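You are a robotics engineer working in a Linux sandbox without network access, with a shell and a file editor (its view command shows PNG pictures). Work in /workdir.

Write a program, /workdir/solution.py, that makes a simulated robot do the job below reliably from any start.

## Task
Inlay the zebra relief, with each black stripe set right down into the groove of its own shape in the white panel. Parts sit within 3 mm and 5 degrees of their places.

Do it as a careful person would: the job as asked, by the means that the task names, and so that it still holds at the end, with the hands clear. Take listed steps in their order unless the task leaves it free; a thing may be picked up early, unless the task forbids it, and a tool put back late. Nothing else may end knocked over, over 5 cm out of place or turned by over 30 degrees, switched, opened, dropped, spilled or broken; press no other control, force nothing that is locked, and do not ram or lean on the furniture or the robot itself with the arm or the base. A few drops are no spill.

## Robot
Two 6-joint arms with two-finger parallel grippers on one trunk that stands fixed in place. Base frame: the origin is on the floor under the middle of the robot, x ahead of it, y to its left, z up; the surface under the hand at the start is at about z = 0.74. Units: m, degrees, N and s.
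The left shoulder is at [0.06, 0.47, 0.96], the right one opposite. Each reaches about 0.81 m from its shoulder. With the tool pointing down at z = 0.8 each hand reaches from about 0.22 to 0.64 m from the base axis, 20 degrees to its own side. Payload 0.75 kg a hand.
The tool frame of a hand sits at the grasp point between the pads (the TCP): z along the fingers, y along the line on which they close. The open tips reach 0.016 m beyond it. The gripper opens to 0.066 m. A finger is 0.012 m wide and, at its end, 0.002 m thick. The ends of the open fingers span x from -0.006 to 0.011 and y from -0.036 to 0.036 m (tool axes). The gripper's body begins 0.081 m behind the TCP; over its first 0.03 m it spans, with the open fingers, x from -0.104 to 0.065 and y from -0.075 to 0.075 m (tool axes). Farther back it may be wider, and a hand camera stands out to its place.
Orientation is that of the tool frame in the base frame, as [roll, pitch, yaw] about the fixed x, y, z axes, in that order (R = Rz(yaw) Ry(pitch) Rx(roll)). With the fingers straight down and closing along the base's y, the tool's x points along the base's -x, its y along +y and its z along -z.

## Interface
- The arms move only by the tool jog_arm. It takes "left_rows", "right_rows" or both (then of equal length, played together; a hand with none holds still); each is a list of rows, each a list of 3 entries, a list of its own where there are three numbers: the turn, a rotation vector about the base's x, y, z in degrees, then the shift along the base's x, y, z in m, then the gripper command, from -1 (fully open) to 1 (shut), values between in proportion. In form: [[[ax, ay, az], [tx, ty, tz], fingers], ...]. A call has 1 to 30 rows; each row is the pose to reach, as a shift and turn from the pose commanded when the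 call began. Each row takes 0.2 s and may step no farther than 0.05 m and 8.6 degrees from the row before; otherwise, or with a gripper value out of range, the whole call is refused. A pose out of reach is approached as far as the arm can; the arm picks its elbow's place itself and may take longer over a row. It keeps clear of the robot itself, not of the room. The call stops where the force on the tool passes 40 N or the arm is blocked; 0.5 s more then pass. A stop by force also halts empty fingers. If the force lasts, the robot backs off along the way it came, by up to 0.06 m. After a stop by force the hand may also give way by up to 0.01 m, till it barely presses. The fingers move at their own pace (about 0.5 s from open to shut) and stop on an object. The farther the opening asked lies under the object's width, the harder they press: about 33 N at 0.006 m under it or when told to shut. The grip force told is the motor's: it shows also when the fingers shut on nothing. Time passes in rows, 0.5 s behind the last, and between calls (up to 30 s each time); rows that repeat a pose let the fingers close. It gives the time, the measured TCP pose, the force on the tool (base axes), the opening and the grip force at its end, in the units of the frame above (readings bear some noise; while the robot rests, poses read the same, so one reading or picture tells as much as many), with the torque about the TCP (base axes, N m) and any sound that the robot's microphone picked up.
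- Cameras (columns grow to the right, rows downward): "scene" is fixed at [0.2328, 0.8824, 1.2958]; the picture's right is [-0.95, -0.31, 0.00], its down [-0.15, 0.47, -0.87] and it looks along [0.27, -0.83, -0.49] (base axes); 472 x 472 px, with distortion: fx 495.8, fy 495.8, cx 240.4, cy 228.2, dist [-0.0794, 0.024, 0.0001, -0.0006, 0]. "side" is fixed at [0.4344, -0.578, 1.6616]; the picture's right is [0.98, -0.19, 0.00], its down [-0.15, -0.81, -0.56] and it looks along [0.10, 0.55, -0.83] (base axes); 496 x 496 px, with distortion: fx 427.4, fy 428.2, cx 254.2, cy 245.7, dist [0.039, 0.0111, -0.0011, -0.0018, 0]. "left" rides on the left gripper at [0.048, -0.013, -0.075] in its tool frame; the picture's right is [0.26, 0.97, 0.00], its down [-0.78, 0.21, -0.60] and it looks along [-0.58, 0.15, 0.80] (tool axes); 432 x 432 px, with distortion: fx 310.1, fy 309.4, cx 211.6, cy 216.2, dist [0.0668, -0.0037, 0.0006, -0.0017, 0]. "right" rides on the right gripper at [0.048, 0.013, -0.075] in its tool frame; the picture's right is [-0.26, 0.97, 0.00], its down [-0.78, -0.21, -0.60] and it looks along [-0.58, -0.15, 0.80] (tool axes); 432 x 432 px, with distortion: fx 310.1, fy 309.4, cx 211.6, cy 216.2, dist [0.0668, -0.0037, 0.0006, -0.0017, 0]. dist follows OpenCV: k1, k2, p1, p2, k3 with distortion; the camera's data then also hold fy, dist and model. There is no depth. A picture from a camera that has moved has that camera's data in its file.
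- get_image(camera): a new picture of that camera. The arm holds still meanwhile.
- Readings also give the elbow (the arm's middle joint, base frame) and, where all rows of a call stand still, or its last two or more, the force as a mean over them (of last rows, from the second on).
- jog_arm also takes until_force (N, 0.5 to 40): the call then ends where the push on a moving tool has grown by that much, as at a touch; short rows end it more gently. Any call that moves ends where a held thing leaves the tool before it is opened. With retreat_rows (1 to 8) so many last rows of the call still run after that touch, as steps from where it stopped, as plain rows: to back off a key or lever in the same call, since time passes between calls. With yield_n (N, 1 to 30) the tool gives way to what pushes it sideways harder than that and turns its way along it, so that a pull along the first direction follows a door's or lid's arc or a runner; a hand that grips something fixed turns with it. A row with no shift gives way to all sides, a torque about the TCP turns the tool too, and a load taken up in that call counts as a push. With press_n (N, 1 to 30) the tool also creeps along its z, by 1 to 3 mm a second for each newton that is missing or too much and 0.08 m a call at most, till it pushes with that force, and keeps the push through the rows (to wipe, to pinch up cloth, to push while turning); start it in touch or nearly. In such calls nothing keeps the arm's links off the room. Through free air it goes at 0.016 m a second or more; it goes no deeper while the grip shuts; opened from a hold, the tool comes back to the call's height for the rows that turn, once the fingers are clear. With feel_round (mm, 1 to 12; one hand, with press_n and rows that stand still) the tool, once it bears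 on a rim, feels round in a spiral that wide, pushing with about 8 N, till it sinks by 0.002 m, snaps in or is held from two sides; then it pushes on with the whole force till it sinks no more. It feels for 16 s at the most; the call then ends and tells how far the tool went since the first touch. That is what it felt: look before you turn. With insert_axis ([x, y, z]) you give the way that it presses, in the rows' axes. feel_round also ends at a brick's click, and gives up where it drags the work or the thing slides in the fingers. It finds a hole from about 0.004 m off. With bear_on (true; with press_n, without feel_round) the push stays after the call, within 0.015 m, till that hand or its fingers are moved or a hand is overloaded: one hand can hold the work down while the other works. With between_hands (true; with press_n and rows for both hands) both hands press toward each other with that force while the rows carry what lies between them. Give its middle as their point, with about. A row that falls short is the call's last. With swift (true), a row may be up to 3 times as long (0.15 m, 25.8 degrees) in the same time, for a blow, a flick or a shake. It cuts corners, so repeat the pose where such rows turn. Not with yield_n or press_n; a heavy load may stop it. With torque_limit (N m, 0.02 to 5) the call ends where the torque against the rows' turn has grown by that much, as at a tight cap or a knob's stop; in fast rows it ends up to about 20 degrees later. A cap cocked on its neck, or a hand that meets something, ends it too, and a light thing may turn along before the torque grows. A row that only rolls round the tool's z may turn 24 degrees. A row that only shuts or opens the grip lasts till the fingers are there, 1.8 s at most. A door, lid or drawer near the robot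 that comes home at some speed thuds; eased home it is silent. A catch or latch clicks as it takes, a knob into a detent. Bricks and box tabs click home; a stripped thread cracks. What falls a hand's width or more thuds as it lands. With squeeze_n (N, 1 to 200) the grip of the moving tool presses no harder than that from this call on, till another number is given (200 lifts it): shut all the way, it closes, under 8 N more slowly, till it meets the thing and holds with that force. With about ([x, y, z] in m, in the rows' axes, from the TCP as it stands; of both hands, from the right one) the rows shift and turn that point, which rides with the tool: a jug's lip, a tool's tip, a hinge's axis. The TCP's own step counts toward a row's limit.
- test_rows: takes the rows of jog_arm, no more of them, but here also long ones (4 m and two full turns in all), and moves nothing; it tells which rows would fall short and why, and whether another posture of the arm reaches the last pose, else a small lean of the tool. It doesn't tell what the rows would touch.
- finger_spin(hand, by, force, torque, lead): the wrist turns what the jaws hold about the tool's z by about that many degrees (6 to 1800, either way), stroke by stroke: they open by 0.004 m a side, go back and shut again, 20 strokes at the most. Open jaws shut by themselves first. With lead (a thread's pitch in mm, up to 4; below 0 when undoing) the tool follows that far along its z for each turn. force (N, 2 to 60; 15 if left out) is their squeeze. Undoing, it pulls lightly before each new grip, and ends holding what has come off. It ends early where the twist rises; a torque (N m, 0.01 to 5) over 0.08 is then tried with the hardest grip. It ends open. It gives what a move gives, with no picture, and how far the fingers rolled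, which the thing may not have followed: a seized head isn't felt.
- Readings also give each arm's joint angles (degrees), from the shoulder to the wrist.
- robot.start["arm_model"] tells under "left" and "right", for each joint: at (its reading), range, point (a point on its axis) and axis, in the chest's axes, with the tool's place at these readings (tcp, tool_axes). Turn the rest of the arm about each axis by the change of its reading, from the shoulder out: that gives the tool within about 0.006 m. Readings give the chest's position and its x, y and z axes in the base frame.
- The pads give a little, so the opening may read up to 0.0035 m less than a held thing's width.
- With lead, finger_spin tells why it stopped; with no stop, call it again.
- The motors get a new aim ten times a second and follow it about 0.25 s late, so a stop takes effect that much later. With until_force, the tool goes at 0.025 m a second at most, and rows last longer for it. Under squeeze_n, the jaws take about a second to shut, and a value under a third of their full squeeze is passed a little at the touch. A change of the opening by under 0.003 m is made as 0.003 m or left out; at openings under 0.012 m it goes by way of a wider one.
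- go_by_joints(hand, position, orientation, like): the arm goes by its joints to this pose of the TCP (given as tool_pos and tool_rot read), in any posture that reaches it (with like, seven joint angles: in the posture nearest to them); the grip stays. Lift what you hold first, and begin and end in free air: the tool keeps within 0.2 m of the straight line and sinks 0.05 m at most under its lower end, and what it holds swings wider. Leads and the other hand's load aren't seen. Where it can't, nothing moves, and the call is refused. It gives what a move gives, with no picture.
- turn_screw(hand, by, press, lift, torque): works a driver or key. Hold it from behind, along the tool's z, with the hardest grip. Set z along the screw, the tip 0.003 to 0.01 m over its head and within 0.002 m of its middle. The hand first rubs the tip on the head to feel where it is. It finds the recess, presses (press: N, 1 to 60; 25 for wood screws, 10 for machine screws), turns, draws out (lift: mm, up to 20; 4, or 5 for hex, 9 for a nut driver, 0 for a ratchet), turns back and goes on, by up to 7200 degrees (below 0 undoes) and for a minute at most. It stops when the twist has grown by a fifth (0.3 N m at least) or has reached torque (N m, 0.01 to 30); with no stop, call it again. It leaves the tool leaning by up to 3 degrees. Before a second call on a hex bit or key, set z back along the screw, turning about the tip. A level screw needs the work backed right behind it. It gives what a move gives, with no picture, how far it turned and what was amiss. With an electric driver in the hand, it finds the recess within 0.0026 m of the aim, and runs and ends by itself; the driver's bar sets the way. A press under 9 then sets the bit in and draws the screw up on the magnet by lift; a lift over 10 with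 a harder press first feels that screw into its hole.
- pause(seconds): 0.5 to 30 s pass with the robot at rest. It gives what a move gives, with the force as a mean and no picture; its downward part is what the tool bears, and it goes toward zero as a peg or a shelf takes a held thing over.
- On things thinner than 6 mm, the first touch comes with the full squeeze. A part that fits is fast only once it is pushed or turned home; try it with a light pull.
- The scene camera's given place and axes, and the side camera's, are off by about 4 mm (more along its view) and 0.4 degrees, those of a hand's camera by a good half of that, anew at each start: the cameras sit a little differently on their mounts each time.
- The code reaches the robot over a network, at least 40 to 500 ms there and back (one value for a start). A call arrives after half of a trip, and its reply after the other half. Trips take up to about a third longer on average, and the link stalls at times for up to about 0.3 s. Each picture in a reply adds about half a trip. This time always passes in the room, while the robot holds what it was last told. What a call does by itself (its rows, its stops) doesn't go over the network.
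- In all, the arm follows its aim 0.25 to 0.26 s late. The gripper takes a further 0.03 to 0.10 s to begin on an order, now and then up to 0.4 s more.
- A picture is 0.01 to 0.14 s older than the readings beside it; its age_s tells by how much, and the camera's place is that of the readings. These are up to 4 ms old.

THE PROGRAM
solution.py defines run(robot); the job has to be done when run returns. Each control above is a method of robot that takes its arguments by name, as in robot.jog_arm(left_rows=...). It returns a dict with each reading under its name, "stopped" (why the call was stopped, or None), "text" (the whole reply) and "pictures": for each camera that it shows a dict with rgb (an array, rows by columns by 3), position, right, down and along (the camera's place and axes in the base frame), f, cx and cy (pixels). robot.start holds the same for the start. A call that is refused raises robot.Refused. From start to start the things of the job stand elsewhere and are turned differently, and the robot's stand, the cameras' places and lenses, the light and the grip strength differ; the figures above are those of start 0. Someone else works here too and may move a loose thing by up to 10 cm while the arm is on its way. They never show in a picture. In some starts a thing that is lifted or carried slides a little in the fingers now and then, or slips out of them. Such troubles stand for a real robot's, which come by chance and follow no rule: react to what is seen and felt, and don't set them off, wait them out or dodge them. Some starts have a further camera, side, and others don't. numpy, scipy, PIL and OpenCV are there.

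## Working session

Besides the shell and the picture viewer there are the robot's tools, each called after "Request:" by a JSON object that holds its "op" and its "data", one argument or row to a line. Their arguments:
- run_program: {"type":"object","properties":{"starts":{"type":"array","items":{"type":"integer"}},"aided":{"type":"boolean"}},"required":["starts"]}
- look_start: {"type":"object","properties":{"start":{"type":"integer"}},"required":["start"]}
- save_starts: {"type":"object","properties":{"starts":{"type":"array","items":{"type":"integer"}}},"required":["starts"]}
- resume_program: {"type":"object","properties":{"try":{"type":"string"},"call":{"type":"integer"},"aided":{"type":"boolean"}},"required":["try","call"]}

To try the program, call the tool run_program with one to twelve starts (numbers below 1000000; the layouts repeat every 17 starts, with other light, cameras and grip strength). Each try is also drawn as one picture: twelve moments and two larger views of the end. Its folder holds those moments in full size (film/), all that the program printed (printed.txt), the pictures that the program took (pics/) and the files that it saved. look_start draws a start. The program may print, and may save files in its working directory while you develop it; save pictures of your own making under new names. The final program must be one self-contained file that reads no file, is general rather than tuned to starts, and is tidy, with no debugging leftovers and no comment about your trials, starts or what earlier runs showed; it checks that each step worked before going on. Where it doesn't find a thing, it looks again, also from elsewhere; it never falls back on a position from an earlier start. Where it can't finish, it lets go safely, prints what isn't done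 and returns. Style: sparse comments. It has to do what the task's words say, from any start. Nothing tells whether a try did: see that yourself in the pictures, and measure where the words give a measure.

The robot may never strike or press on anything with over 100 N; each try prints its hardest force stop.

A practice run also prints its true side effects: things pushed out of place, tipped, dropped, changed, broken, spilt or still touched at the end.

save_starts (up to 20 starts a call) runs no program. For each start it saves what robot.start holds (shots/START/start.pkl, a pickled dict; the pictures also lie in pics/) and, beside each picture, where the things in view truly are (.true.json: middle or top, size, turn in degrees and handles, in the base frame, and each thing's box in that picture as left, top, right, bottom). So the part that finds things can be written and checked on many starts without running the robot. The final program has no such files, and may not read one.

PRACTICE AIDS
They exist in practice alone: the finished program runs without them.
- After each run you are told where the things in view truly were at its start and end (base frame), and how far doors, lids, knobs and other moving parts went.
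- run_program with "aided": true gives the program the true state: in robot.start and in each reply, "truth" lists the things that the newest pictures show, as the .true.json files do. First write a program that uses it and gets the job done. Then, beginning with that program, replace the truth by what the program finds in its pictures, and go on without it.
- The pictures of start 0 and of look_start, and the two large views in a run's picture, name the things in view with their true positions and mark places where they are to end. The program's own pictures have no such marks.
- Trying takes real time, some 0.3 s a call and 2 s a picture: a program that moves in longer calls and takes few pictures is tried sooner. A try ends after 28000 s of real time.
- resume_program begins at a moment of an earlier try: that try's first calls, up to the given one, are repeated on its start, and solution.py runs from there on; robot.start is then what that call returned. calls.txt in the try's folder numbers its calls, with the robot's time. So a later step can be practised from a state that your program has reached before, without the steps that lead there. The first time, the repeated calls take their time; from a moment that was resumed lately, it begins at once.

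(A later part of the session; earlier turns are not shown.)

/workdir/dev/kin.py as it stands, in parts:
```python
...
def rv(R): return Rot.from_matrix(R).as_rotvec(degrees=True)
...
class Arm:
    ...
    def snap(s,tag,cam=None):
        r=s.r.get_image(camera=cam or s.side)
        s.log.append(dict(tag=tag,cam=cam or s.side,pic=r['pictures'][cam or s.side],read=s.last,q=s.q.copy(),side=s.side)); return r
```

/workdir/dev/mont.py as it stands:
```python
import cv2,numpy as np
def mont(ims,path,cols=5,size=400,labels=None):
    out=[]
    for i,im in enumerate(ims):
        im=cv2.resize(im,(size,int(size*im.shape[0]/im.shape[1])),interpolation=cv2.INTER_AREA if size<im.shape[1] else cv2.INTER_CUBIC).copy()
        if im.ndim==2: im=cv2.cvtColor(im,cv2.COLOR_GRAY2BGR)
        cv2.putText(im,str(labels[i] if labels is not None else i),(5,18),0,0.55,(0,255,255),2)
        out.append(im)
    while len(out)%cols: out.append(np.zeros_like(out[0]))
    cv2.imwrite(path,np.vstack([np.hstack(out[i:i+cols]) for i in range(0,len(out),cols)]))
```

```bash
cd /workdir; head -56 runs/004_start7/printed.txt | cut -c1-170; python3 -c "
import sys; sys.path.insert(0,'dev')
from mont import *; import pickle
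log=pickle.load(open('runs/004_start7/log.pkl','rb'))
print(len(log),[(i,l['tag']) for i,l in enumerate(log)])
idx=[i for i,l in enumerate(log) if l['tag'] in('far','top','fr','str')]
idx=idx[:14:2]+idx[13:23]+idx[23::2]
mont([log[i]['pic']['rgb'][:,:,::-1] for i in idx],'view/t.png',labels=idx,size=300,cols=6)
"
```

```text
r [ 0.3  -0.35  1.  ] [ 27. -16. 118.  -0.  77.  27.] e [-0.2  4.   3.4] dq [ 0.54  0.44 -1.07  0.32  1.03  0.28] [10.3, 7.0, 4.1] None 
l [0.42  0.205 0.93 ] [36. 14. 97.  1. 59. -4.] e [-2.1  0.3 -5.2] dq [-0.24  0.8  -0.26  0.94  0.83 -0.52] [10.5, -9.1, -0.6] None 
l [0.42  0.205 0.93 ] [ 29.  10. 107.  22.  46. 126.] e [-1.2  0.6 -6.5] dq [ 0.69  1.31 -1.32 -2.88  1.85  2.7 ] [9.6, -6.8, -0.9] None 
l [0.45  0.135 0.9  ] [ 36.  19. 101.  22.  31. 142.] e [-3.3  5.5  3.4] dq [ 0.1  -0.78 -0.3  -3.36  2.41  3.3 ] [-9.6, 8.1, 2.8] None 
l [0.52  0.135 0.9  ] [ 31.  29.  85.  22.  39. 139.] e [-2.5  3.1  2.1] dq [ 0.34 -0.38 -0.45 -3.03  1.71  2.89] [-13.2, 7.6, -0.4] None 
l [0.45  0.055 0.88 ] [ 44.  30.  88.  14.  31. 156.] e [-1.8  2.7  4.1] dq [ 0.38 -0.44 -0.77 -3.21  2.4   3.24] [2.6, -1.7, 5.4] None 
l [0.53  0.085 0.86 ] [ 36.  39.  76.  20.  37. 145.] e [-5.7  2.5 -1.3] dq [ 0.66 -0.47  0.4  -3.27  1.16  3.16] [-16.3, 10.2, 0.9] None 
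l [0.43  0.155 0.83 ] [ 36.  23. 112.  38.  19. 124.] e [ -7.1   2.3 -12.3] dq [ 0.85  1.13 -0.23 -6.76  0.8   7.3 ] [11.6, -6.5, -6.0] None 
l [0.5   0.155 0.83 ] [ 30.  32.  96.  33.  27. 126.] e [-7.4  0.4 -0.3] dq [ 1.01 -0.77  0.78 -4.55  0.14  5.16] [-13.0, 6.7, 2.7] None 
l [0.57  0.155 0.83 ] [ 26.  42.  77.  28.  36. 129.] e [-6.5  0.7 -2.9] dq [ 0.73 -0.5   0.92 -2.88  0.07  2.82] [-15.8, 7.3, 2.0] None 
l [0.55  0.075 0.83 ] [ 35.  46.  69.  20.  37. 144.] e [-3.6  3.8 -2.2] dq [ 0.36 -0.32  0.4  -2.84  0.9   2.7 ] [-16.2, 11.3, 2.1] None 
l [0.49  0.075 0.83 ] [ 39.  38.  85.  21.  28. 145.] e [ -6.5   5.4 -21.1] dq [ 0.49  1.89 -0.3  -3.98  1.36  3.83] [14.1, -12.4, -4.9] None 
l [0.43  0.075 0.83 ] [ 44.  31.  98.  21.  21. 149.] e [ -3.2   7.5 -18.6] dq [ 0.11  1.83 -0.39 -4.61  1.45  4.46] [12.0, -10.6, -5.9] None 
l [0.42  0.255 0.9  ] [ 22.  14. 106.  23.  54. 100.] e [ 3.  -2.3 -7.4] dq [ 0.86  1.82 -1.59 -2.13  0.5   2.46] [12.4, -6.8, -4.7] None 
l [0.55 0.12 0.81] [ 39.  49.  64. -12.  50.  35.] e [-3.5  4.7 -3.4] dq [-0.37 -0.71  1.95  0.72 -0.98 -0.43] [-13.5, 11.6, 4.5] None 
l [0.546 0.115 0.81 ] [ 39.  49.  64. -12.  51.  36.] e [-1.5  4.3 -2.1] dq [-0.35 -0.7   1.78  0.28 -1.2  -0.64] [-15.4, 13.4, 2.6] None 
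l [0.543 0.11  0.809] [ 40.  49.  63. -11.  51.  36.] e [-1.7  4.1 -1.3] dq [-0.31 -0.78  1.79  0.26 -1.15 -0.41] [-9.2, 7.5, 2.5] None 
l [0.539 0.104 0.809] [ 40.  49.  63. -11.  52.  37.] e [-1.1  3.8 -1.5] dq [-0.36 -0.65  1.56  0.45 -1.06 -0.68] [-1.0, 2.1, 3.5] None 
l [0.535 0.099 0.808] [ 41.  50.  62. -10.  52.  37.] e [-2.7  3.9 -1.7] dq [-0.19 -0.88  2.06  0.12 -1.22 -0.35] [-15.4, 13.9, 1.8] None 
l [0.539 0.104 0.809] [ 40.  49.  63. -11.  52.  37.] e [-4.1  0.9 -1.7] dq [ 0.1  -0.62  1.53  0.23 -0.82 -0.  ] [2.2, -2.7, 2.4] None 
l [0.543 0.11  0.809] [ 40.  49.  63. -11.  51.  36.] e [-4.8  1.  -4.1] dq [ 0.05 -0.37  1.45  0.53 -0.77 -0.31] [7.7, -7.9, 1.3] None 
l [0.546 0.115 0.81 ] [ 39.  49.  64. -12.  51.  36.] e [-5.1  0.8 -6.8] dq [ 0.1  -0.13  1.52  0.41 -1.    0.14] [9.4, -8.9, 1.3] None 
l [0.55 0.12 0.81] [ 39.  49.  64. -12.  50.  35.] e [-4.4  0.8 -7.8] dq [-0.01  0.18  1.08  0.7  -0.75 -0.26] [8.4, -7.1, 0.9] None 
l [0.554 0.125 0.81 ] [ 38.  48.  65. -13.  50.  35.] e [ -4.9   1.8 -10.2] dq [-0.08  0.38  1.12  0.81 -0.69 -0.54] [6.3, -6.2, -1.1] None 
l [0.557 0.131 0.811] [ 38.  48.  65. -13.  49.  34.] e [ -6.8   2.3 -14.6] dq [ 0.02  0.51  1.76  0.59 -1.29 -0.33] [12.9, -11.7, -2.6] None 
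l [0.56  0.136 0.811] [ 37.  48.  66. -14.  49.  34.] e [ -6.7   2.7 -15.1] dq [ 0.01  0.76  1.31  0.55 -0.71 -0.03] [13.3, -11.2, -2.7] None 
l [0.564 0.141 0.812] [ 37.  48.  66. -14.  48.  33.] e [ -6.6   2.8 -15.8] dq [-0.01  0.93  1.07  0.6  -0.47 -0.25] [11.5, -8.9, -3.0] None 
l [0.56  0.136 0.811] [ 37.  48.  66. -14.  49.  34.] e [ -4.9   5.6 -15.3] dq [-0.21  0.72  1.49  0.07 -0.9  -0.36] [7.1, -5.4, -4.4] None 
l [0.557 0.131 0.811] [ 38.  48.  65. -13.  49.  34.] e [ -6.    4.6 -15. ] dq [-0.14  0.47  1.92  0.32 -1.3  -0.65] [-2.7, 3.5, -3.1] None 
l [0.554 0.125 0.81 ] [ 38.  48.  65. -13.  50.  35.] e [ -4.4   5.  -11.5] dq [-0.17  0.25  1.7   0.02 -1.02 -0.5 ] [-9.5, 7.9, -1.5] None 
l [0.55 0.12 0.81] [ 39.  49.  64. -12.  50.  35.] e [-4.1  5.4 -9.8] dq [-0.27 -0.03  1.91  0.22 -1.16 -0.28] [-10.9, 8.9, -1.5] None 
l [0.527 0.089 0.808] [42. 50. 61. -9. 53. 38.] e [-2.8  4.6  0.6] dq [-0.18 -1.39  2.66 -0.09 -1.57 -0.34] [-14.3, 12.6, 1.3] None 
l [0.55 0.12 0.81] [ 39.  49.  64. -12.  50.  35.] e [-4.2  1.5 -6.3] dq [ 0.06 -0.01  1.17  0.18 -0.62 -0.06] [-9.0, 6.0, 0.3] None 
l [0.57  0.152 0.813] [ 36.  47.  67. -15.  47.  32.] e [ -7.3   0.3 -18.7] dq [ 0.19  1.41  0.7   0.69 -0.48  0.01] [14.4, -10.8, -3.7] None 
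l [0.55 0.12 0.81] [ 39.  49.  64. -12.  50.  35.] e [-5.1  1.4 -8. ] dq [ 0.13  0.02  1.48  0.1  -0.93  0.12] [4.3, -3.5, -1.4] None 
l [0.527 0.089 0.808] [42. 50. 61. -9. 53. 38.] e [-2.2  1.9 -1.5] dq [-0.04 -0.52  1.33  0.05 -0.81 -0.06] [-13.9, 13.7, 2.3] None 
l [0.55 0.12 0.81] [ 39.  49.  64. -12.  50.  35.] e [ -4.8   2.5 -14.9] dq [ 0.01  0.84  1.21  0.17 -1.07 -0.05] [9.8, -7.3, -4.8] None 
l [0.57  0.152 0.813] [ 36.  47.  67. -15.  47.  32.] e [ -8.    4.3 -21.3] dq [-0.06  1.31  1.38  0.55 -0.72 -0.13] [18.8, -14.1, -6.6] None 
l [0.55 0.12 0.81] [ 39.  49.  64. -12.  50.  35.] e [-3.1  1.1 -4.3] dq [-0.11 -0.1   0.94  0.73 -0.56 -0.62] [-8.4, 7.2, 1.5] None 
l [0.55 0.12 0.81] [ 39.  49.  64. -12.  50.  35.] e [-2.7  1.  -4.1] dq [-0.11 -0.09  0.9   0.66 -0.61 -0.59] [-5.2, 4.4, 1.3] None 
l [0.55 0.12 0.81] [ 39.  49.  64. -12.  50.  35.] e [-2.5  1.1 -4.1] dq [-0.11 -0.12  0.98  0.58 -0.75 -0.53] [-4.5, 3.6, 0.7] None 
l [0.55 0.12 0.81] [ 39.  49.  64. -12.  50.  35.] e [-2.3  1.1 -4.2] dq [-0.11 -0.06  0.9   0.55 -0.7  -0.42] [-4.0, 2.6, 2.0] None 
l [0.42  0.305 0.9  ] [ 25.  14. 104.  -0.  63.  25.] e [ 2.   0.8 -4.2] dq [-0.26  0.98 -0.55  0.07  0.21 -0.49] [12.0, -6.3, -4.1] None 
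l [0.36 0.32 0.81] [ 27.  15. 123.  -0.  42.  27.] e [-2.5  2.8  1.7] dq [-0.37 -0.51  0.38  0.33  0.59 -0.81] [9.0, -3.7, -2.9] None 
l [0.36 0.32 0.81] [ 27.  15. 123.   0.  42. -53.] e [-3.2  1.8  3.5] dq [-0.68 -0.57 -0.03  1.57  1.56 -1.33] [-6.5, 2.1, -0.3] None 
l [0.46 0.3  0.81] [23. 29. 99. -0. 52. 23.] e [-4.7  1.4  3.3] dq [-0.12 -1.25  1.48  0.54 -0.51 -0.86] [-9.1, 2.8, 2.5] None 
l [0.46 0.3  0.81] [ 23.  29.  99.   0.  52. -57.] e [-3.1  1.7  3.3] dq [-0.58 -0.35 -0.13  1.43  1.53 -0.94] [-12.7, 5.0, 1.5] None 
l [0.56 0.27 0.81] [22. 47. 65. -0. 68. 22.] e [-3.6 -0.3  1.2] dq [-0.04 -1.12  1.91  0.63 -1.24 -0.69] [-18.2, 7.2, 1.2] None 
l [0.56 0.27 0.81] [ 22.  47.  65.   0.  68. -58.] e [-2.7  0.8  1.3] dq [-0.37  0.3  -0.83  1.13  1.88 -0.67] [-13.3, 5.1, 1.9] None 
l [0.32 0.38 1.  ] [ 19. -15. 117.  -0.  77.  19.] e [ 0.3 -0.8 -0.2] dq [-0.32  0.11 -0.06  0.65 -0.05 -0.76] [13.0, -4.2, 0.3] None 
r [ 0.42  -0.095  0.93 ] [47. 28. 76. -1. 67.  7.] e [-3.  -6.1  6.1] dq [-0.77 -1.23  0.77  1.52  1.   -0.76] [-11.8, -11.8, -0.7] None 
r [ 0.42  -0.095  0.93 ] [ 42.  21.  90.  16.  48. 143.] e [ -2.5  -1.1 -10.9] dq [ 0.63  1.62 -1.23 -2.36  2.12  2.06] [13.3, 12.6, 0.1] None 
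r [ 0.45  -0.055  0.9  ] [ 44.  28.  87.  13.  34. 158.] e [-2.8 -6.9  0.7] dq [ 0.18 -0.57  0.   -3.03  2.28  2.93] [-10.5, -10.9, 1.6] None 
r [ 0.52  -0.055  0.9  ] [ 39.  38.  69.  15.  43. 153.] e [-1.9 -2.8 -1.5] dq [ 0.45  0.04 -0.42 -2.84  1.45  2.66] [-16.5, -12.3, -0.5] None 
r [0.45  0.025 0.88 ] [ 51.  41.  68.   6.  39. 169.] e [-0.3 -5.5 -3.6] dq [ 0.08  0.39 -0.82 -2.11  2.53  1.85] [-11.2, -14.4, 1.5] None 
r [ 0.53  -0.005  0.86 ] [ 42.  50.  55.  12.  45. 158.] e [-0.2 -0.1 -0.7] dq [ 0.47  1.02 -2.49 -2.68  2.83  2.61] [-20.1, -16.6, -0.6] None 
64 [(0, 'far'), (1, 'far'), (2, 'top'), (3, 'top'), (4, 'top'), (5, 'top'), (6, 'top'), (7, 'top'), (8, 'top'), (9, 'top'), (10, 'top'), (11, 'top'), (12, 'far'), (13, 'fr'), (14, 'hyst'), (15, 'hyst'), (16, 'hyst'), (17, 'hyst'), (18, 'hyst'), (19, 'hyst'), (20, 'hyst'), (21, 'hyst'), (22, 'hyst'), (23, 'hyst'), (24, 'hyst'), (25, 'hyst'), (26, 'hyst'), (27, 'hyst'), (28, 'hyst'), (29, 'hyst'), (30, 'dith'), (31, 'dith'), (32, 'dith'), (33, 'dith'), (34, 'wait'), (35, 'wait'), (36, 'wait'), (37, 'far'), (38, 'str'), (39, 'str'), (40, 'str'), (41, 'str'), (42, 'str'), (43, 'str'), (44, 'far'), (45, 'far'), (46, 'top'), (47, 'top'), (48, 'top'), (49, 'top'), (50, 'top'), (51, 'top'), (52, 'top'), (53, 'top'), (54, 'top'), (55, 'top'), (56, 'far'), (57, 'far'), (58, 'str'), (59, 'str'), (60, 'str'), (61, 'str'), (62, 'str'), (63, 'str')]
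```

View /workdir/view/t.png

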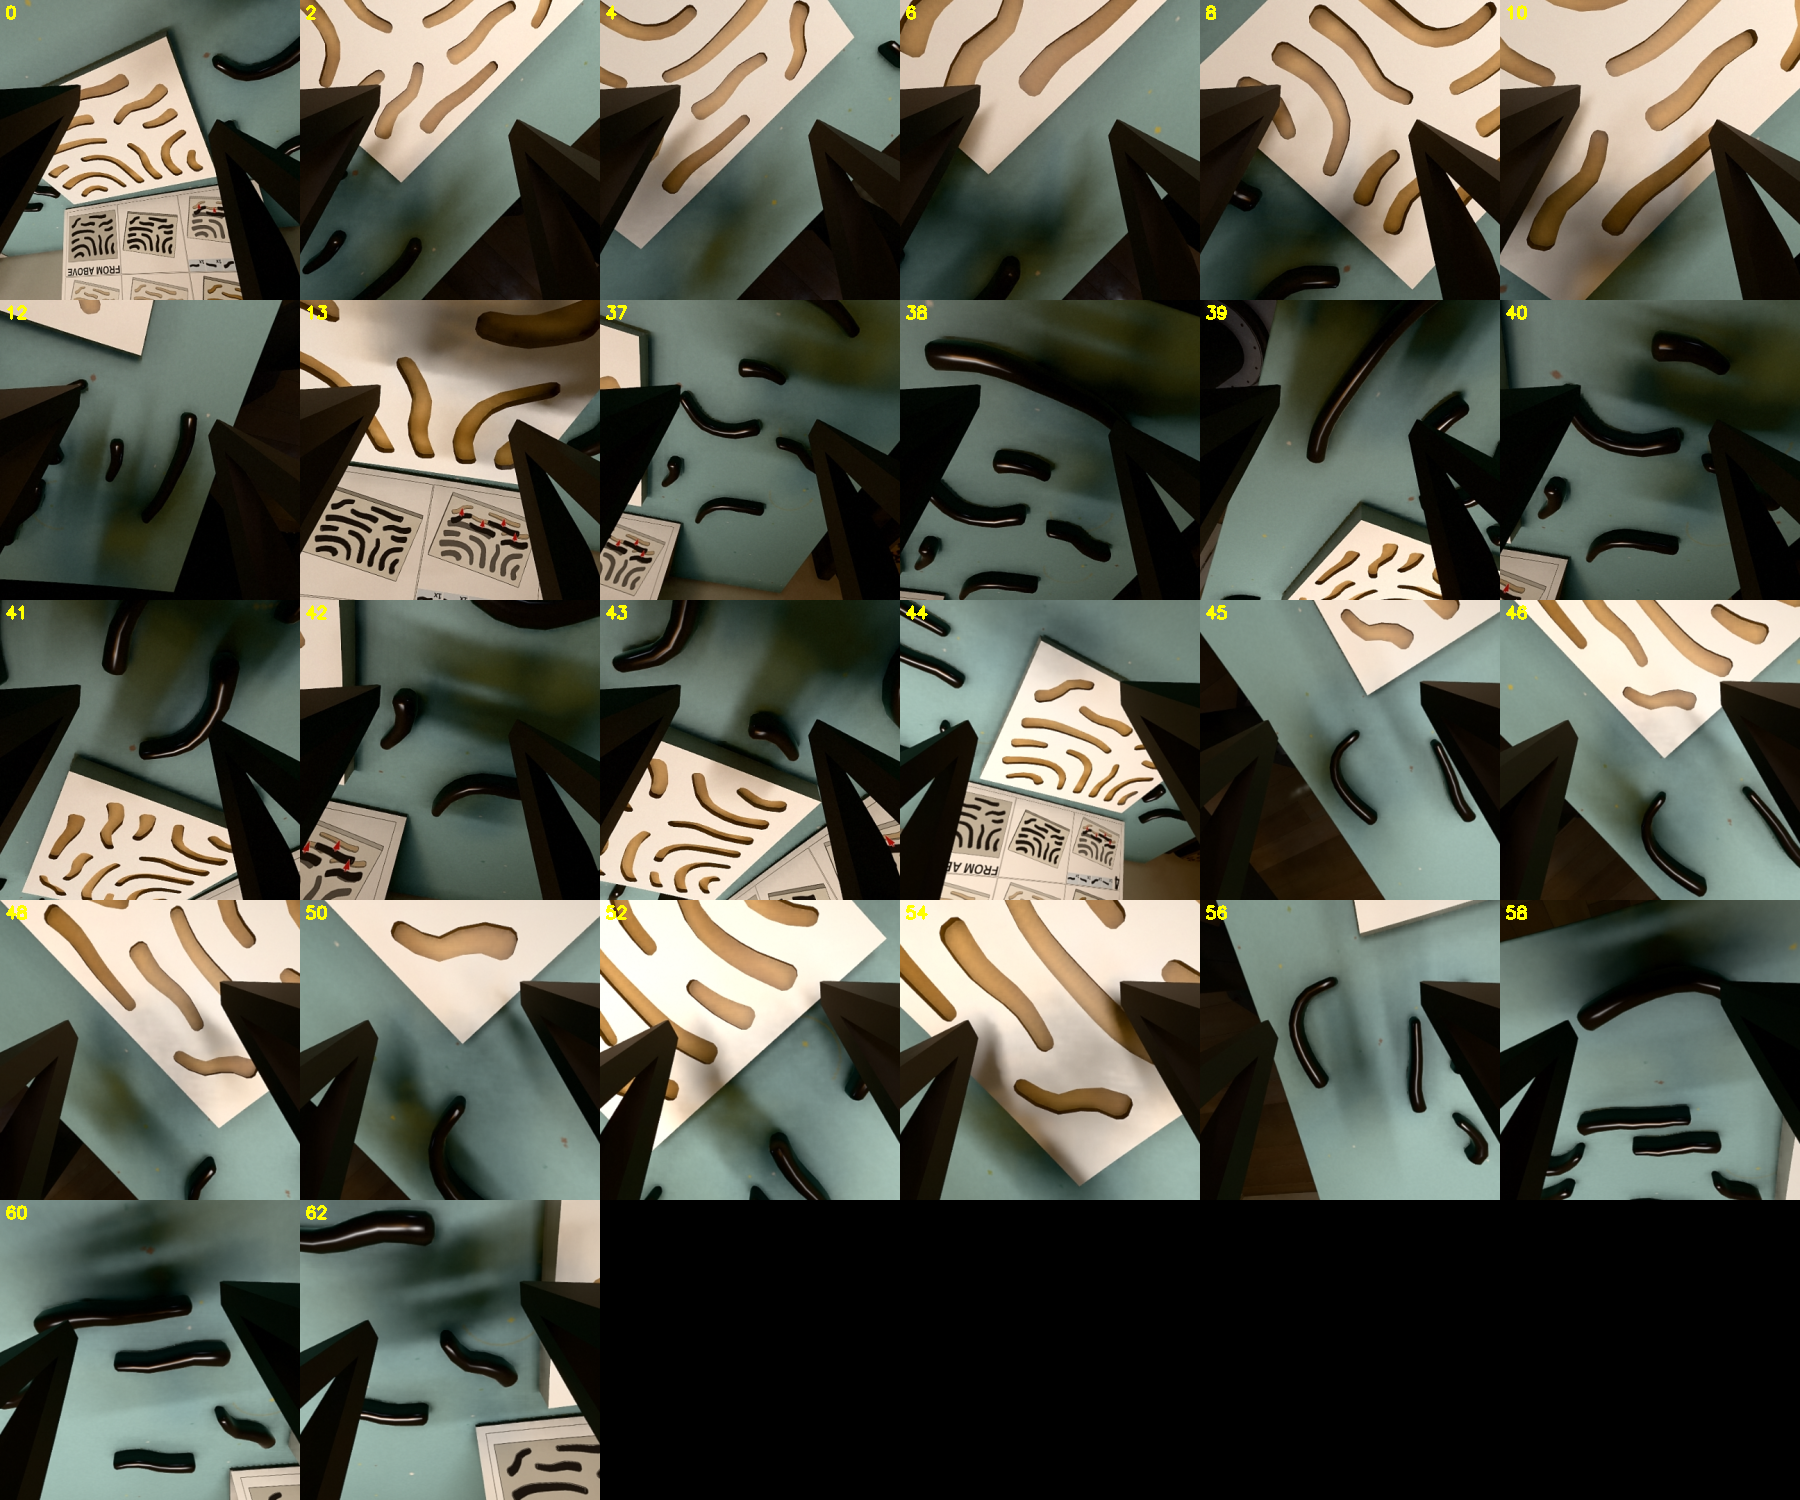

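```bash
cd /workdir; cat > dev/vis0.py <<'EOF'
import numpy as np, cv2, pickle, json
from scipy.spatial.transform import Rotation as Rot
from scipy import ndimage as ndi
def T_of(R,p):
    T=np.eye(4); T[:3,:3]=R; T[:3,3]=p; return T
def inv(T): return T_of(T[:3,:3].T,-T[:3,:3].T@T[:3,3])
def app(T,P): return P@T[:3,:3].T+T[:3,3]
def expT(x): return T_of(Rot.from_rotvec(x[:3]).as_matrix(),x[3:])
class View:
    def __init__(s,pic):
        s.rgb=pic['rgb']; s.f=np.array([pic['f'],pic.get('fy',pic['f'])]); s.c=np.array([pic['cx'],pic['cy']]); s.d=np.array(pic.get('dist',np.zeros(5)),float)
        R=np.column_stack([pic['right'],pic['down'],pic['along']]); u,_,vt=np.linalg.svd(R)
        s.T=T_of(u@vt,pic['position']); s.h,s.w=s.rgb.shape[:2]
        s.blue=s.rgb[:,:,2].astype(np.float32)
    def proj(s,P):
        z=np.maximum(P[...,2],1e-3); x=np.clip(P[...,0]/z,-2,2); y=np.clip(P[...,1]/z,-2,2); r=x*x+y*y; k1,k2,p1,p2,k3=s.d
        g=1+r*(k1+r*(k2+r*k3))
        return np.stack([x*g+2*p1*x*y+p2*(r+2*x*x),y*g+p1*(r+2*y*y)+2*p2*x*y],-1)*s.f+s.c
    def rays(s,uv):
        K=np.array([[s.f[0],0,s.c[0]],[0,s.f[1],s.c[1]],[0,0,1]])
        p=cv2.undistortPoints(np.asarray(uv,float).reshape(-1,1,2),K,s.d).reshape(-1,2)
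        return np.c_[p,np.ones(len(p))]
    def inside(s,uv,m=0): return (uv[...,0]>=m)&(uv[...,1]>=m)&(uv[...,0]<=s.w-1-m)&(uv[...,1]<=s.h-1-m)
def samp(img,uv): return ndi.map_coordinates(img,[uv[...,1],uv[...,0]],order=1,mode='nearest')
def rect(v,Tcp,res=0.0005,ext=(0.135,0.17),img=None):
    X,Y=np.meshgrid(np.arange(-ext[0],ext[0],res),np.arange(-ext[1],ext[1],res),indexing='ij')
    uv=v.proj(app(Tcp,np.stack([X,Y,0*X],-1))).astype(np.float32)
    return cv2.remap(v.rgb if img is None else img,uv[...,0],uv[...,1],cv2.INTER_LINEAR)
def edges(v,Tcp,P,N,r):
    uv=v.proj(app(Tcp,P)); Tn=np.c_[-N[:,1],N[:,0],0*N[:,0]]
    t=v.proj(app(Tcp,P+1e-4*Tn))-uv; n=np.c_[t[:,1],-t[:,0]]; n/=np.linalg.norm(n,axis=1,keepdims=True)+1e-12
    n*=np.sign(((v.proj(app(Tcp,P+1e-4*N))-uv)*n).sum(1))[:,None]
    s=np.arange(-r-2,r+2.01,0.5); S=uv[:,None]+s[None,:,None]*n[:,None]
    B=samp(v.blue,S); g=(B[:,4:]-B[:,:-4]); hi=B[:,4:]
    sc=g[:,1:-1]*(g[:,1:-1]>=g[:,2:])*(g[:,1:-1]>g[:,:-2])*(hi[:,1:-1]>50)*(g[:,1:-1]>0.2*hi[:,1:-1])
    ss=s[3:-3]; k=np.argmax(sc*np.exp(-0.5*(ss/r)**2),1); i=np.arange(len(k))
    a,b,c=g[i,k],g[i,k+1],g[i,k+2]; off=ss[k]+0.5*0.5*(a-c)/np.minimum(a-2*b+c,-1e-6)
    E=uv+off[:,None]*n
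    dark=samp(v.rgb.max(2).astype(np.float32),E-4*n)
    ok=(sc[i,k]>0)&v.inside(E,3)&v.inside(uv,3)&(dark>45)
    return E,n,ok
def solve(v,Tcp,P,E,n,c,prior=None):
    for it in range(4):
        Q=app(Tcp,P); res=((v.proj(Q)-E)*n).sum(1)
        J=np.stack([(((v.proj(app(expT(1e-6*e),Q))-E)*n).sum(1)-res)/1e-6 for e in np.eye(6)],1)
        w=1/(1+(res/c)**2)
        H=J.T@(J*w[:,None])+np.diag([1e2]*3+[1e3]*3); Tcp=expT(-np.linalg.solve(H,J.T@(w*res)))@Tcp
    return Tcp,res
def track(v,Tcp,P,N,rs=(25,18,12,8,5,3,3)):
    for r in rs:
        E,n,ok=edges(v,Tcp,P,N,r)
        if ok.sum()<20: return Tcp,9,0
        Tcp,res=solve(v,Tcp,P[ok],E[ok],n[ok],max(0.5,r/5))
    return Tcp,np.median(np.abs(res)),(np.abs(res)<1).sum()
EOF
cat > dev/m1.py <<'EOF'
import sys; sys.path.insert(0,'dev')
from vis0 import *; from mont import *
d=pickle.load(open('shots/10/start.pkl','rb')); v=View(d['pictures']['side'])
Tp=T_of(np.eye(3),[0.542,0.055,0.762]); Tcp=inv(v.T)@Tp
t=np.linspace(-0.95,0.95,60)[:,None]
P=np.vstack([np.c_[0*t+0.115,0.15*t,0*t],np.c_[0*t-0.115,0.15*t,0*t],np.c_[0.115*t,0*t+0.15,0*t],np.c_[0.115*t,0*t-0.15,0*t]])
N=np.repeat([[-1,0,0],[1,0,0],[0,-1,0],[0,1,0]],60,0).astype(float)
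Tcp,m,n=track(v,Tcp,P,N,(5,3,2)); print(m,n)
r=rect(v,Tcp); cv2.imwrite('view/t.png',r[::-1,::-1,::-1]); np.save('dev/rect0.npy',r)
EOF
python3 dev/m1.py
```

```text
0.08552535640039918 230
```

View /workdir/view/t.png

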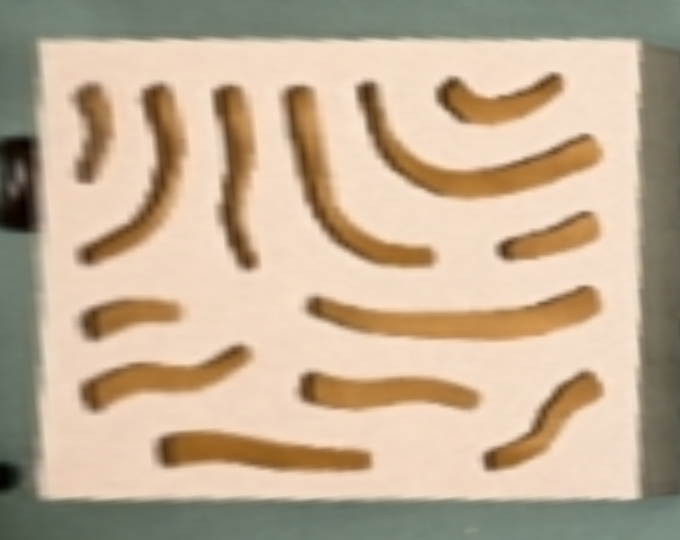

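```bash
cd /workdir; cat > dev/m2.py <<'EOF'
import sys; sys.path.insert(0,'dev')
from vis0 import *; from mont import *
from kin import rv
def resample(c,step):
    c=np.vstack([c,c[:1]]); s=np.r_[0,np.cumsum(np.linalg.norm(np.diff(c,axis=0),axis=1))]
    t=np.linspace(0,s[-1],int(round(s[-1]/step)),endpoint=False); return np.c_[np.interp(t,s,c[:,0]),np.interp(t,s,c[:,1])]
def normals(c,sig=1.0):
    c=ndi.gaussian_filter1d(c,sig,axis=0,mode='wrap'); t=np.roll(c,-1,0)-np.roll(c,1,0); t/=np.linalg.norm(t,axis=1,keepdims=True)
    return np.c_[t[:,1],-t[:,0]]
def ccw(c): return c if (c[:,0]*np.roll(c[:,1],-1)-c[:,1]*np.roll(c[:,0],-1)).sum()>0 else c[::-1]
z=lambda a:np.c_[a,np.zeros(len(a))]
t=np.linspace(-0.98,0.98,100)[:,None]
BP=np.vstack([np.c_[0*t+0.115,0.15*t],np.c_[0*t-0.115,0.15*t],np.c_[0.115*t,0*t+0.15],np.c_[0.115*t,0*t-0.15]])
BN=np.repeat([[-1,0],[1,0],[0,-1],[0,1]],100,0).astype(float)
def model(C): return z(np.vstack(C+[BP])),z(np.vstack([normals(c) for c in C]+[BN]))
if __name__=='__main__':
    r=np.load('dev/rect0.npy'); m=(r[:,:,2]<140).astype(np.uint8); m[:55]=0; m[-55:]=0; m[:,:55]=0; m[:,-55:]=0
    cs,_=cv2.findContours(m,cv2.RETR_EXTERNAL,cv2.CHAIN_APPROX_NONE)
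    C=[ccw(resample(ndi.gaussian_filter1d(c[:,0,::-1]*0.0005-[0.135,0.17],2,axis=0,mode='wrap'),0.001)) for c in cs if len(c)>50]
    sizes=np.array([[0.019,0.05],[0.053,0.091],[0.023,0.094],[0.077,0.091],[0.122,0.059],[0.064,0.026],[0.052,0.024],[0.05,0.021],[0.148,0.026],[0.086,0.034],[0.091,0.019],[0.06,0.049],[0.109,0.019]])
    cen=np.array([[.07,.122],[.047,.1],[.047,.052],[.047,-.01],[.065,-.07],[.085,-.08],[.017,-.105],[-.023,.104],[-.022,-.057],[-.054,.087],[-.06,-.025],[-.075,-.1],[-.09,.037]])
    C=[min(C,key=lambda c:np.linalg.norm((c.min(0)+c.max(0))/2-k)) for k in cen]
    V=[]
    for l in pickle.load(open('runs/003_start7/log.pkl','rb')):
        if l[1] in('left','right') and l[0]!='g': V.append(View(l[2]['pictures'][l[1]]))
    for l in pickle.load(open('runs/004_start7/log.pkl','rb')):
        if l['tag'] in('far','top','fr','str'): V.append(View(l['pic']))
    Tp=T_of(np.eye(3),[0.542,0.055,0.762]); P,N=model(C)
    good=[]
    for i,v in enumerate(V):
        best=None
        for dx in (0,-.008,.008):
            for dy in (0,-.008,.008):
                T,m,n=track(v,inv(v.T)@Tp@T_of(np.eye(3),[dx,dy,0]),P[::4],N[::4])
                if best is None or n>best[2]: best=(T,m,n)
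        T,m,n=best; v.Tcp=T; D=Tp@inv(T)
        print(i,round(m,2),n,((D[:3,3]-v.T[:3,3])*1000).round(1),rv(D[:3,:3]@v.T[:3,:3].T).round(1))
        if n>60 and m<1.5: good.append(v)
    pickle.dump((C,good),open('dev/m2.pkl','wb'))
EOF
time python3 dev/m2.py
```

```text
0 0.22 640 [2.4 7.  7.8] [-2.1  1.8 -1.8]
1 0.21 641 [2.5 6.9 8. ] [-2.1  1.9 -1.8]
2 0.22 319 [1.1 0.6 9.4] [-1.7  2.1  0.5]
3 0.19 592 [1.8 2.3 8.1] [-1.6  2.2  0.2]
4 0.19 642 [2.5 4.9 9.7] [-1.6  2.5 -0.7]
5 0.26 288 [1.4 1.7 8.8] [-2.   2.   0.3]
6 0.24 543 [1.3 3.5 8. ] [-1.9  2.1 -0.3]
7 0.26 560 [2.2 5.9 8.9] [-1.8  2.3 -1.3]
8 0.3 226 [1.5 2.  8.5] [-2.2  1.9  0.1]
9 0.32 455 [1.2 3.6 7.9] [-1.9  2.  -0.6]
10 0.35 509 [1.5 5.3 8.2] [-2.   2.  -1.2]
11 0.16 530 [1.1 4.2 3.1] [-2.4  0.8  0.6]
12 0.23 375 [1.7 4.9 4. ] [-2.2  1.3  0.4]
13 0.27 254 [2.  5.6 3.9] [-2.2  1.5  0.1]
14 0.2 665 [1.2 5.2 3.3] [-2.6  0.8  0.4]
15 0.27 598 [1.6 5.7 3.6] [-2.4  1.2  0. ]
16 0.38 367 [2.2 6.6 4.3] [-2.3  1.5 -0.4]
17 9 0 [ 0. -0. -0.] [0. 0. 0.]
18 0.14 36 [ 7.1 -8.   3. ] [0.6 3.6 1.1]
19 0.26 93 [3.5 0.4 5.3] [-1.5  2.9 -0.1]
20 9 0 [ 0. -0. -0.] [0. 0. 0.]
21 0.32 105 [ 2.1 -2.9  3.5] [-0.7  2.4 -0.2]
22 0.34 165 [2.4 0.5 5.1] [-1.7  2.6 -0.9]
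23 0.88 86 [48.3  5.3  6.1] [-5.   9.2  1.7]
24 0.19 583 [-0.4  3.1  5.2] [-1.9  1.5  0.3]
25 0.24 119 [10.4 -4.5 10.2] [-0.1  2.4  0.5]
26 0.33 268 [6.1 5.7 6. ] [-1.4  1.4  0.6]
27 0.35 445 [5.3 6.7 5.8] [-1.7  1.1  0.2]
28 0.41 268 [7.3 6.9 5.6] [-1.4  1.8  0.5]
29 0.39 411 [6.  6.7 5.7] [-1.6  1.4  0.3]
30 0.32 95 [8.1 5.8 6.9] [-1.1  1.7  1.1]
31 0.4 215 [5.6 6.2 6.2] [-1.5  0.9  0.8]
32 0.45 231 [4.9 6.7 6.7] [-1.6  0.8  0.4]
33 0.52 316 [5.1 7.1 6. ] [-1.6  1.2  0.3]
34 0.47 180 [6.6 6.2 5.9] [-1.3  1.4  0.7]
35 0.39 86 [11.6  6.   6.5] [-1.   3.3  1. ]
36 9 0 [-0.  0.  0.] [0. 0. 0.]
37 0.46 123 [-0.8  4.1  5.4] [-1.2  1.8  0.5]
38 9 0 [ 0. -0. -0.] [0. 0. 0.]
39 9 0 [ 0. -0.  0.] [0. 0. 0.]
40 0.17 258 [-0.3  3.   3.5] [-1.9  1.   1.2]
41 9 0 [ 0. -0. -0.] [0. 0. 0.]
42 0.2 575 [0.1 4.1 3.2] [-2.2  1.   0.8]
43 9 0 [ 0. -0.  0.] [0. 0. 0.]
44 0.24 509 [0.  5.4 3.1] [-2.5  1.1  0.2]
45 0.19 612 [ 9.4 -4.5 -2.9] [-0.7  3.   2.2]
46 0.32 63 [15.2 32.1 -4.4] [-9.   4.7  1.9]
47 0.45 198 [ 9.2 -2.7 -8.6] [-1.4  2.5  1.8]
48 0.4 351 [ 6.5 -3.6 -9.3] [-0.7  1.9  2.2]
49 0.43 228 [  7.5  -5.1 -10.4] [-1.5  1.8  1.8]
50 0.46 317 [ 6.7 -4.6 -9.7] [-0.9  1.9  2.3]
51 0.3 53 [22.1  2.9 -8.5] [-3.9  8.1  2.1]
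52 0.74 99 [ 6.5 -4.3 -8.8] [-0.5  1.8  1.7]
53 0.53 157 [ 5.9 -4.7 -8.2] [-0.1  1.8  2.2]
54 0.54 229 [ 6.2 -5.  -9.4] [-0.8  1.8  2.4]
55 0.67 126 [  7.2  -4.7 -10. ] [-1.3  2.1  1.9]
56 0.34 72 [  5.9  -9.1 -10. ] [0.2 1.  1.2]
57 9 0 [ 0. -0.  0.] [0. 0. 0.]
58 9 0 [ 0.  0. -0.] [0. 0. 0.]
59 9 0 [ 0.  0. -0.] [0. 0. 0.]
60 0.79 51 [ 43.1 -35.7 206.2] [-7.6 29.7 -4.8]
61 9 0 [ 0.  0. -0.] [0. 0. 0.]
62 0.21 368 [ 5.9 -1.4 -4. ] [0.2 3.1 1.6]
63 9 0 [ 0.  0. -0.] [0. 0. 0.]
64 0.28 469 [ 6.3 -2.1 -3.9] [0.3 3.2 2.5]
real	0m28.084s
user	0m28.047s
sys	0m0.212s
```

```bash
cd /workdir; cat > dev/m3.py <<'EOF'
import sys; sys.path.insert(0,'dev')
from m2 import *
C,V=pickle.load(open('dev/m2.pkl','rb'))
V=[v for v in V if True]
for it in range(14):
    C=[resample(c,0.0005) for c in C]
    P,N=model(C); ng=sum(map(len,C)); num=np.zeros(len(P)); den=np.zeros(len(P)); obs=[]; stats=[]
    for v in V:
        v.Tcp,m,n=track(v,v.Tcp,P[::3],N[::3],(4,3) if it<3 else (2,))
        stats.append((m,n))
        if n<100: continue
        E,nn,ok=edges(v,v.Tcp,P,N,6 if it<3 else 3)
        uv=v.proj(app(v.Tcp,P)); k=((v.proj(app(v.Tcp,P+1e-4*N))-uv)*nn).sum(1)/1e-4
        d=((E-uv)*nn).sum(1)/k; obs.append((np.where(ok,d,np.nan),k))
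    D=np.array([o[0] for o in obs]); K=np.array([o[1] for o in obs])
    import warnings; warnings.simplefilter('ignore')
    d=np.nan_to_num(np.nanmedian(D,0))
    for _ in range(4):
        W=np.nan_to_num(K**2/(1+((D-d)*K/0.5)**2)); d=(W*np.nan_to_num(D)).sum(0)/(W.sum(0)+1)
    i=0; out=[]
    for c in C:
        dd=ndi.gaussian_filter1d(d[i:i+len(c)],1.0,mode='wrap'); c2=c+dd[:,None]*N[i:i+len(c),:2]; i+=len(c)
        out.append(ndi.gaussian_filter1d(c2,0.6,axis=0,mode='wrap'))
    C=out
    print(it,np.round(np.median([s[0] for s in stats]),3),np.abs(d[:ng]).mean()*1000,[round(1000*np.median(x),2) for x in np.split(d[ng:],4)],np.isfinite(D).sum(0)[:ng].min())
sizes=np.array([[0.019,0.05],[0.053,0.091],[0.023,0.094],[0.077,0.091],[0.122,0.059],[0.064,0.026],[0.052,0.024],[0.05,0.021],[0.148,0.026],[0.086,0.034],[0.091,0.019],[0.06,0.049],[0.109,0.019]])
for c,s in zip(C,sizes): print(((c.max(0)+c.min(0))*500).round(1),((c.max(0)-c.min(0)-s[::-1])*1000).round(1))
pickle.dump((C,V),open('dev/m3.pkl','wb'))
im=np.full((1150,1500,3),255,np.uint8)
for i,c in enumerate(C):
    p=np.c_[750-c[:,1]*5000,575-c[:,0]*5000]; cv2.polylines(im,[(p*16).astype(np.int32)],True,(0,0,0),1,cv2.LINE_AA,4); cv2.putText(im,str(i),tuple(p.mean(0).astype(int)),0,0.8,(0,0,255),2)
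cv2.imwrite('view/t.png',im)
EOF
time python3 dev/m3.py
```

```text
0 0.334 0.3006854726562781 [np.float64(0.21), np.float64(0.2), np.float64(0.24), np.float64(0.49)] 13
1 0.094 0.02853377792358441 [np.float64(0.17), np.float64(0.2), np.float64(0.25), np.float64(0.44)] 13
2 0.089 0.018580669090299994 [np.float64(0.16), np.float64(0.19), np.float64(0.23), np.float64(0.39)] 13
3 0.088 0.016221217646886717 [np.float64(0.15), np.float64(0.17), np.float64(0.21), np.float64(0.36)] 13
4 0.087 0.014496073118435423 [np.float64(0.14), np.float64(0.15), np.float64(0.18), np.float64(0.32)] 13
5 0.085 0.01416179960180975 [np.float64(0.11), np.float64(0.14), np.float64(0.16), np.float64(0.28)] 13
6 0.085 0.012792621891675255 [np.float64(0.1), np.float64(0.13), np.float64(0.15), np.float64(0.25)] 13
7 0.082 0.012486573260420197 [np.float64(0.08), np.float64(0.12), np.float64(0.13), np.float64(0.22)] 12
8 0.083 0.011578119194287494 [np.float64(0.06), np.float64(0.1), np.float64(0.11), np.float64(0.2)] 12
9 0.085 0.01089362168939451 [np.float64(0.04), np.float64(0.09), np.float64(0.1), np.float64(0.17)] 12
10 0.084 0.010235527338068628 [np.float64(0.03), np.float64(0.08), np.float64(0.09), np.float64(0.15)] 12
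11 0.083 0.009610212230904726 [np.float64(0.01), np.float64(0.07), np.float64(0.08), np.float64(0.13)] 12
12 0.083 0.009313902331989858 [np.float64(0.0), np.float64(0.06), np.float64(0.07), np.float64(0.11)] 12
13 0.081 0.00895223872562719 [np.float64(-0.01), np.float64(0.06), np.float64(0.06), np.float64(0.09)] 12
[ 68.2 123.4] [1.1 1.5]
[ 47.4 104.3] [0.6 1. ]
[45.9 52.2] [0.4 0.7]
[46.9 -9.6] [1.2 0.9]
[ 64.9 -70.4] [0.6 0.5]
[ 85.  -80.8] [1.2 1.2]
[  17.  -105.4] [1.6 0.7]
[-25.1 104.9] [0.9 1.5]
[-21.5 -57.2] [1.6 0.7]
[-54.3  87.6] [0.8 0.7]
[-60.6 -24.8] [1. 1.]
[ -75.8 -101.4] [1.4 1.3]
[-91.1  38.1] [1.2 0.5]/workdir/dev/m3.py:14: RuntimeWarning: invalid value encountered in divide
  d=((E-uv)*nn).sum(1)/k; obs.append((np.where(ok,d,np.nan),k))

real	0m16.460s
user	0m16.364s
sys	0m0.262s
```

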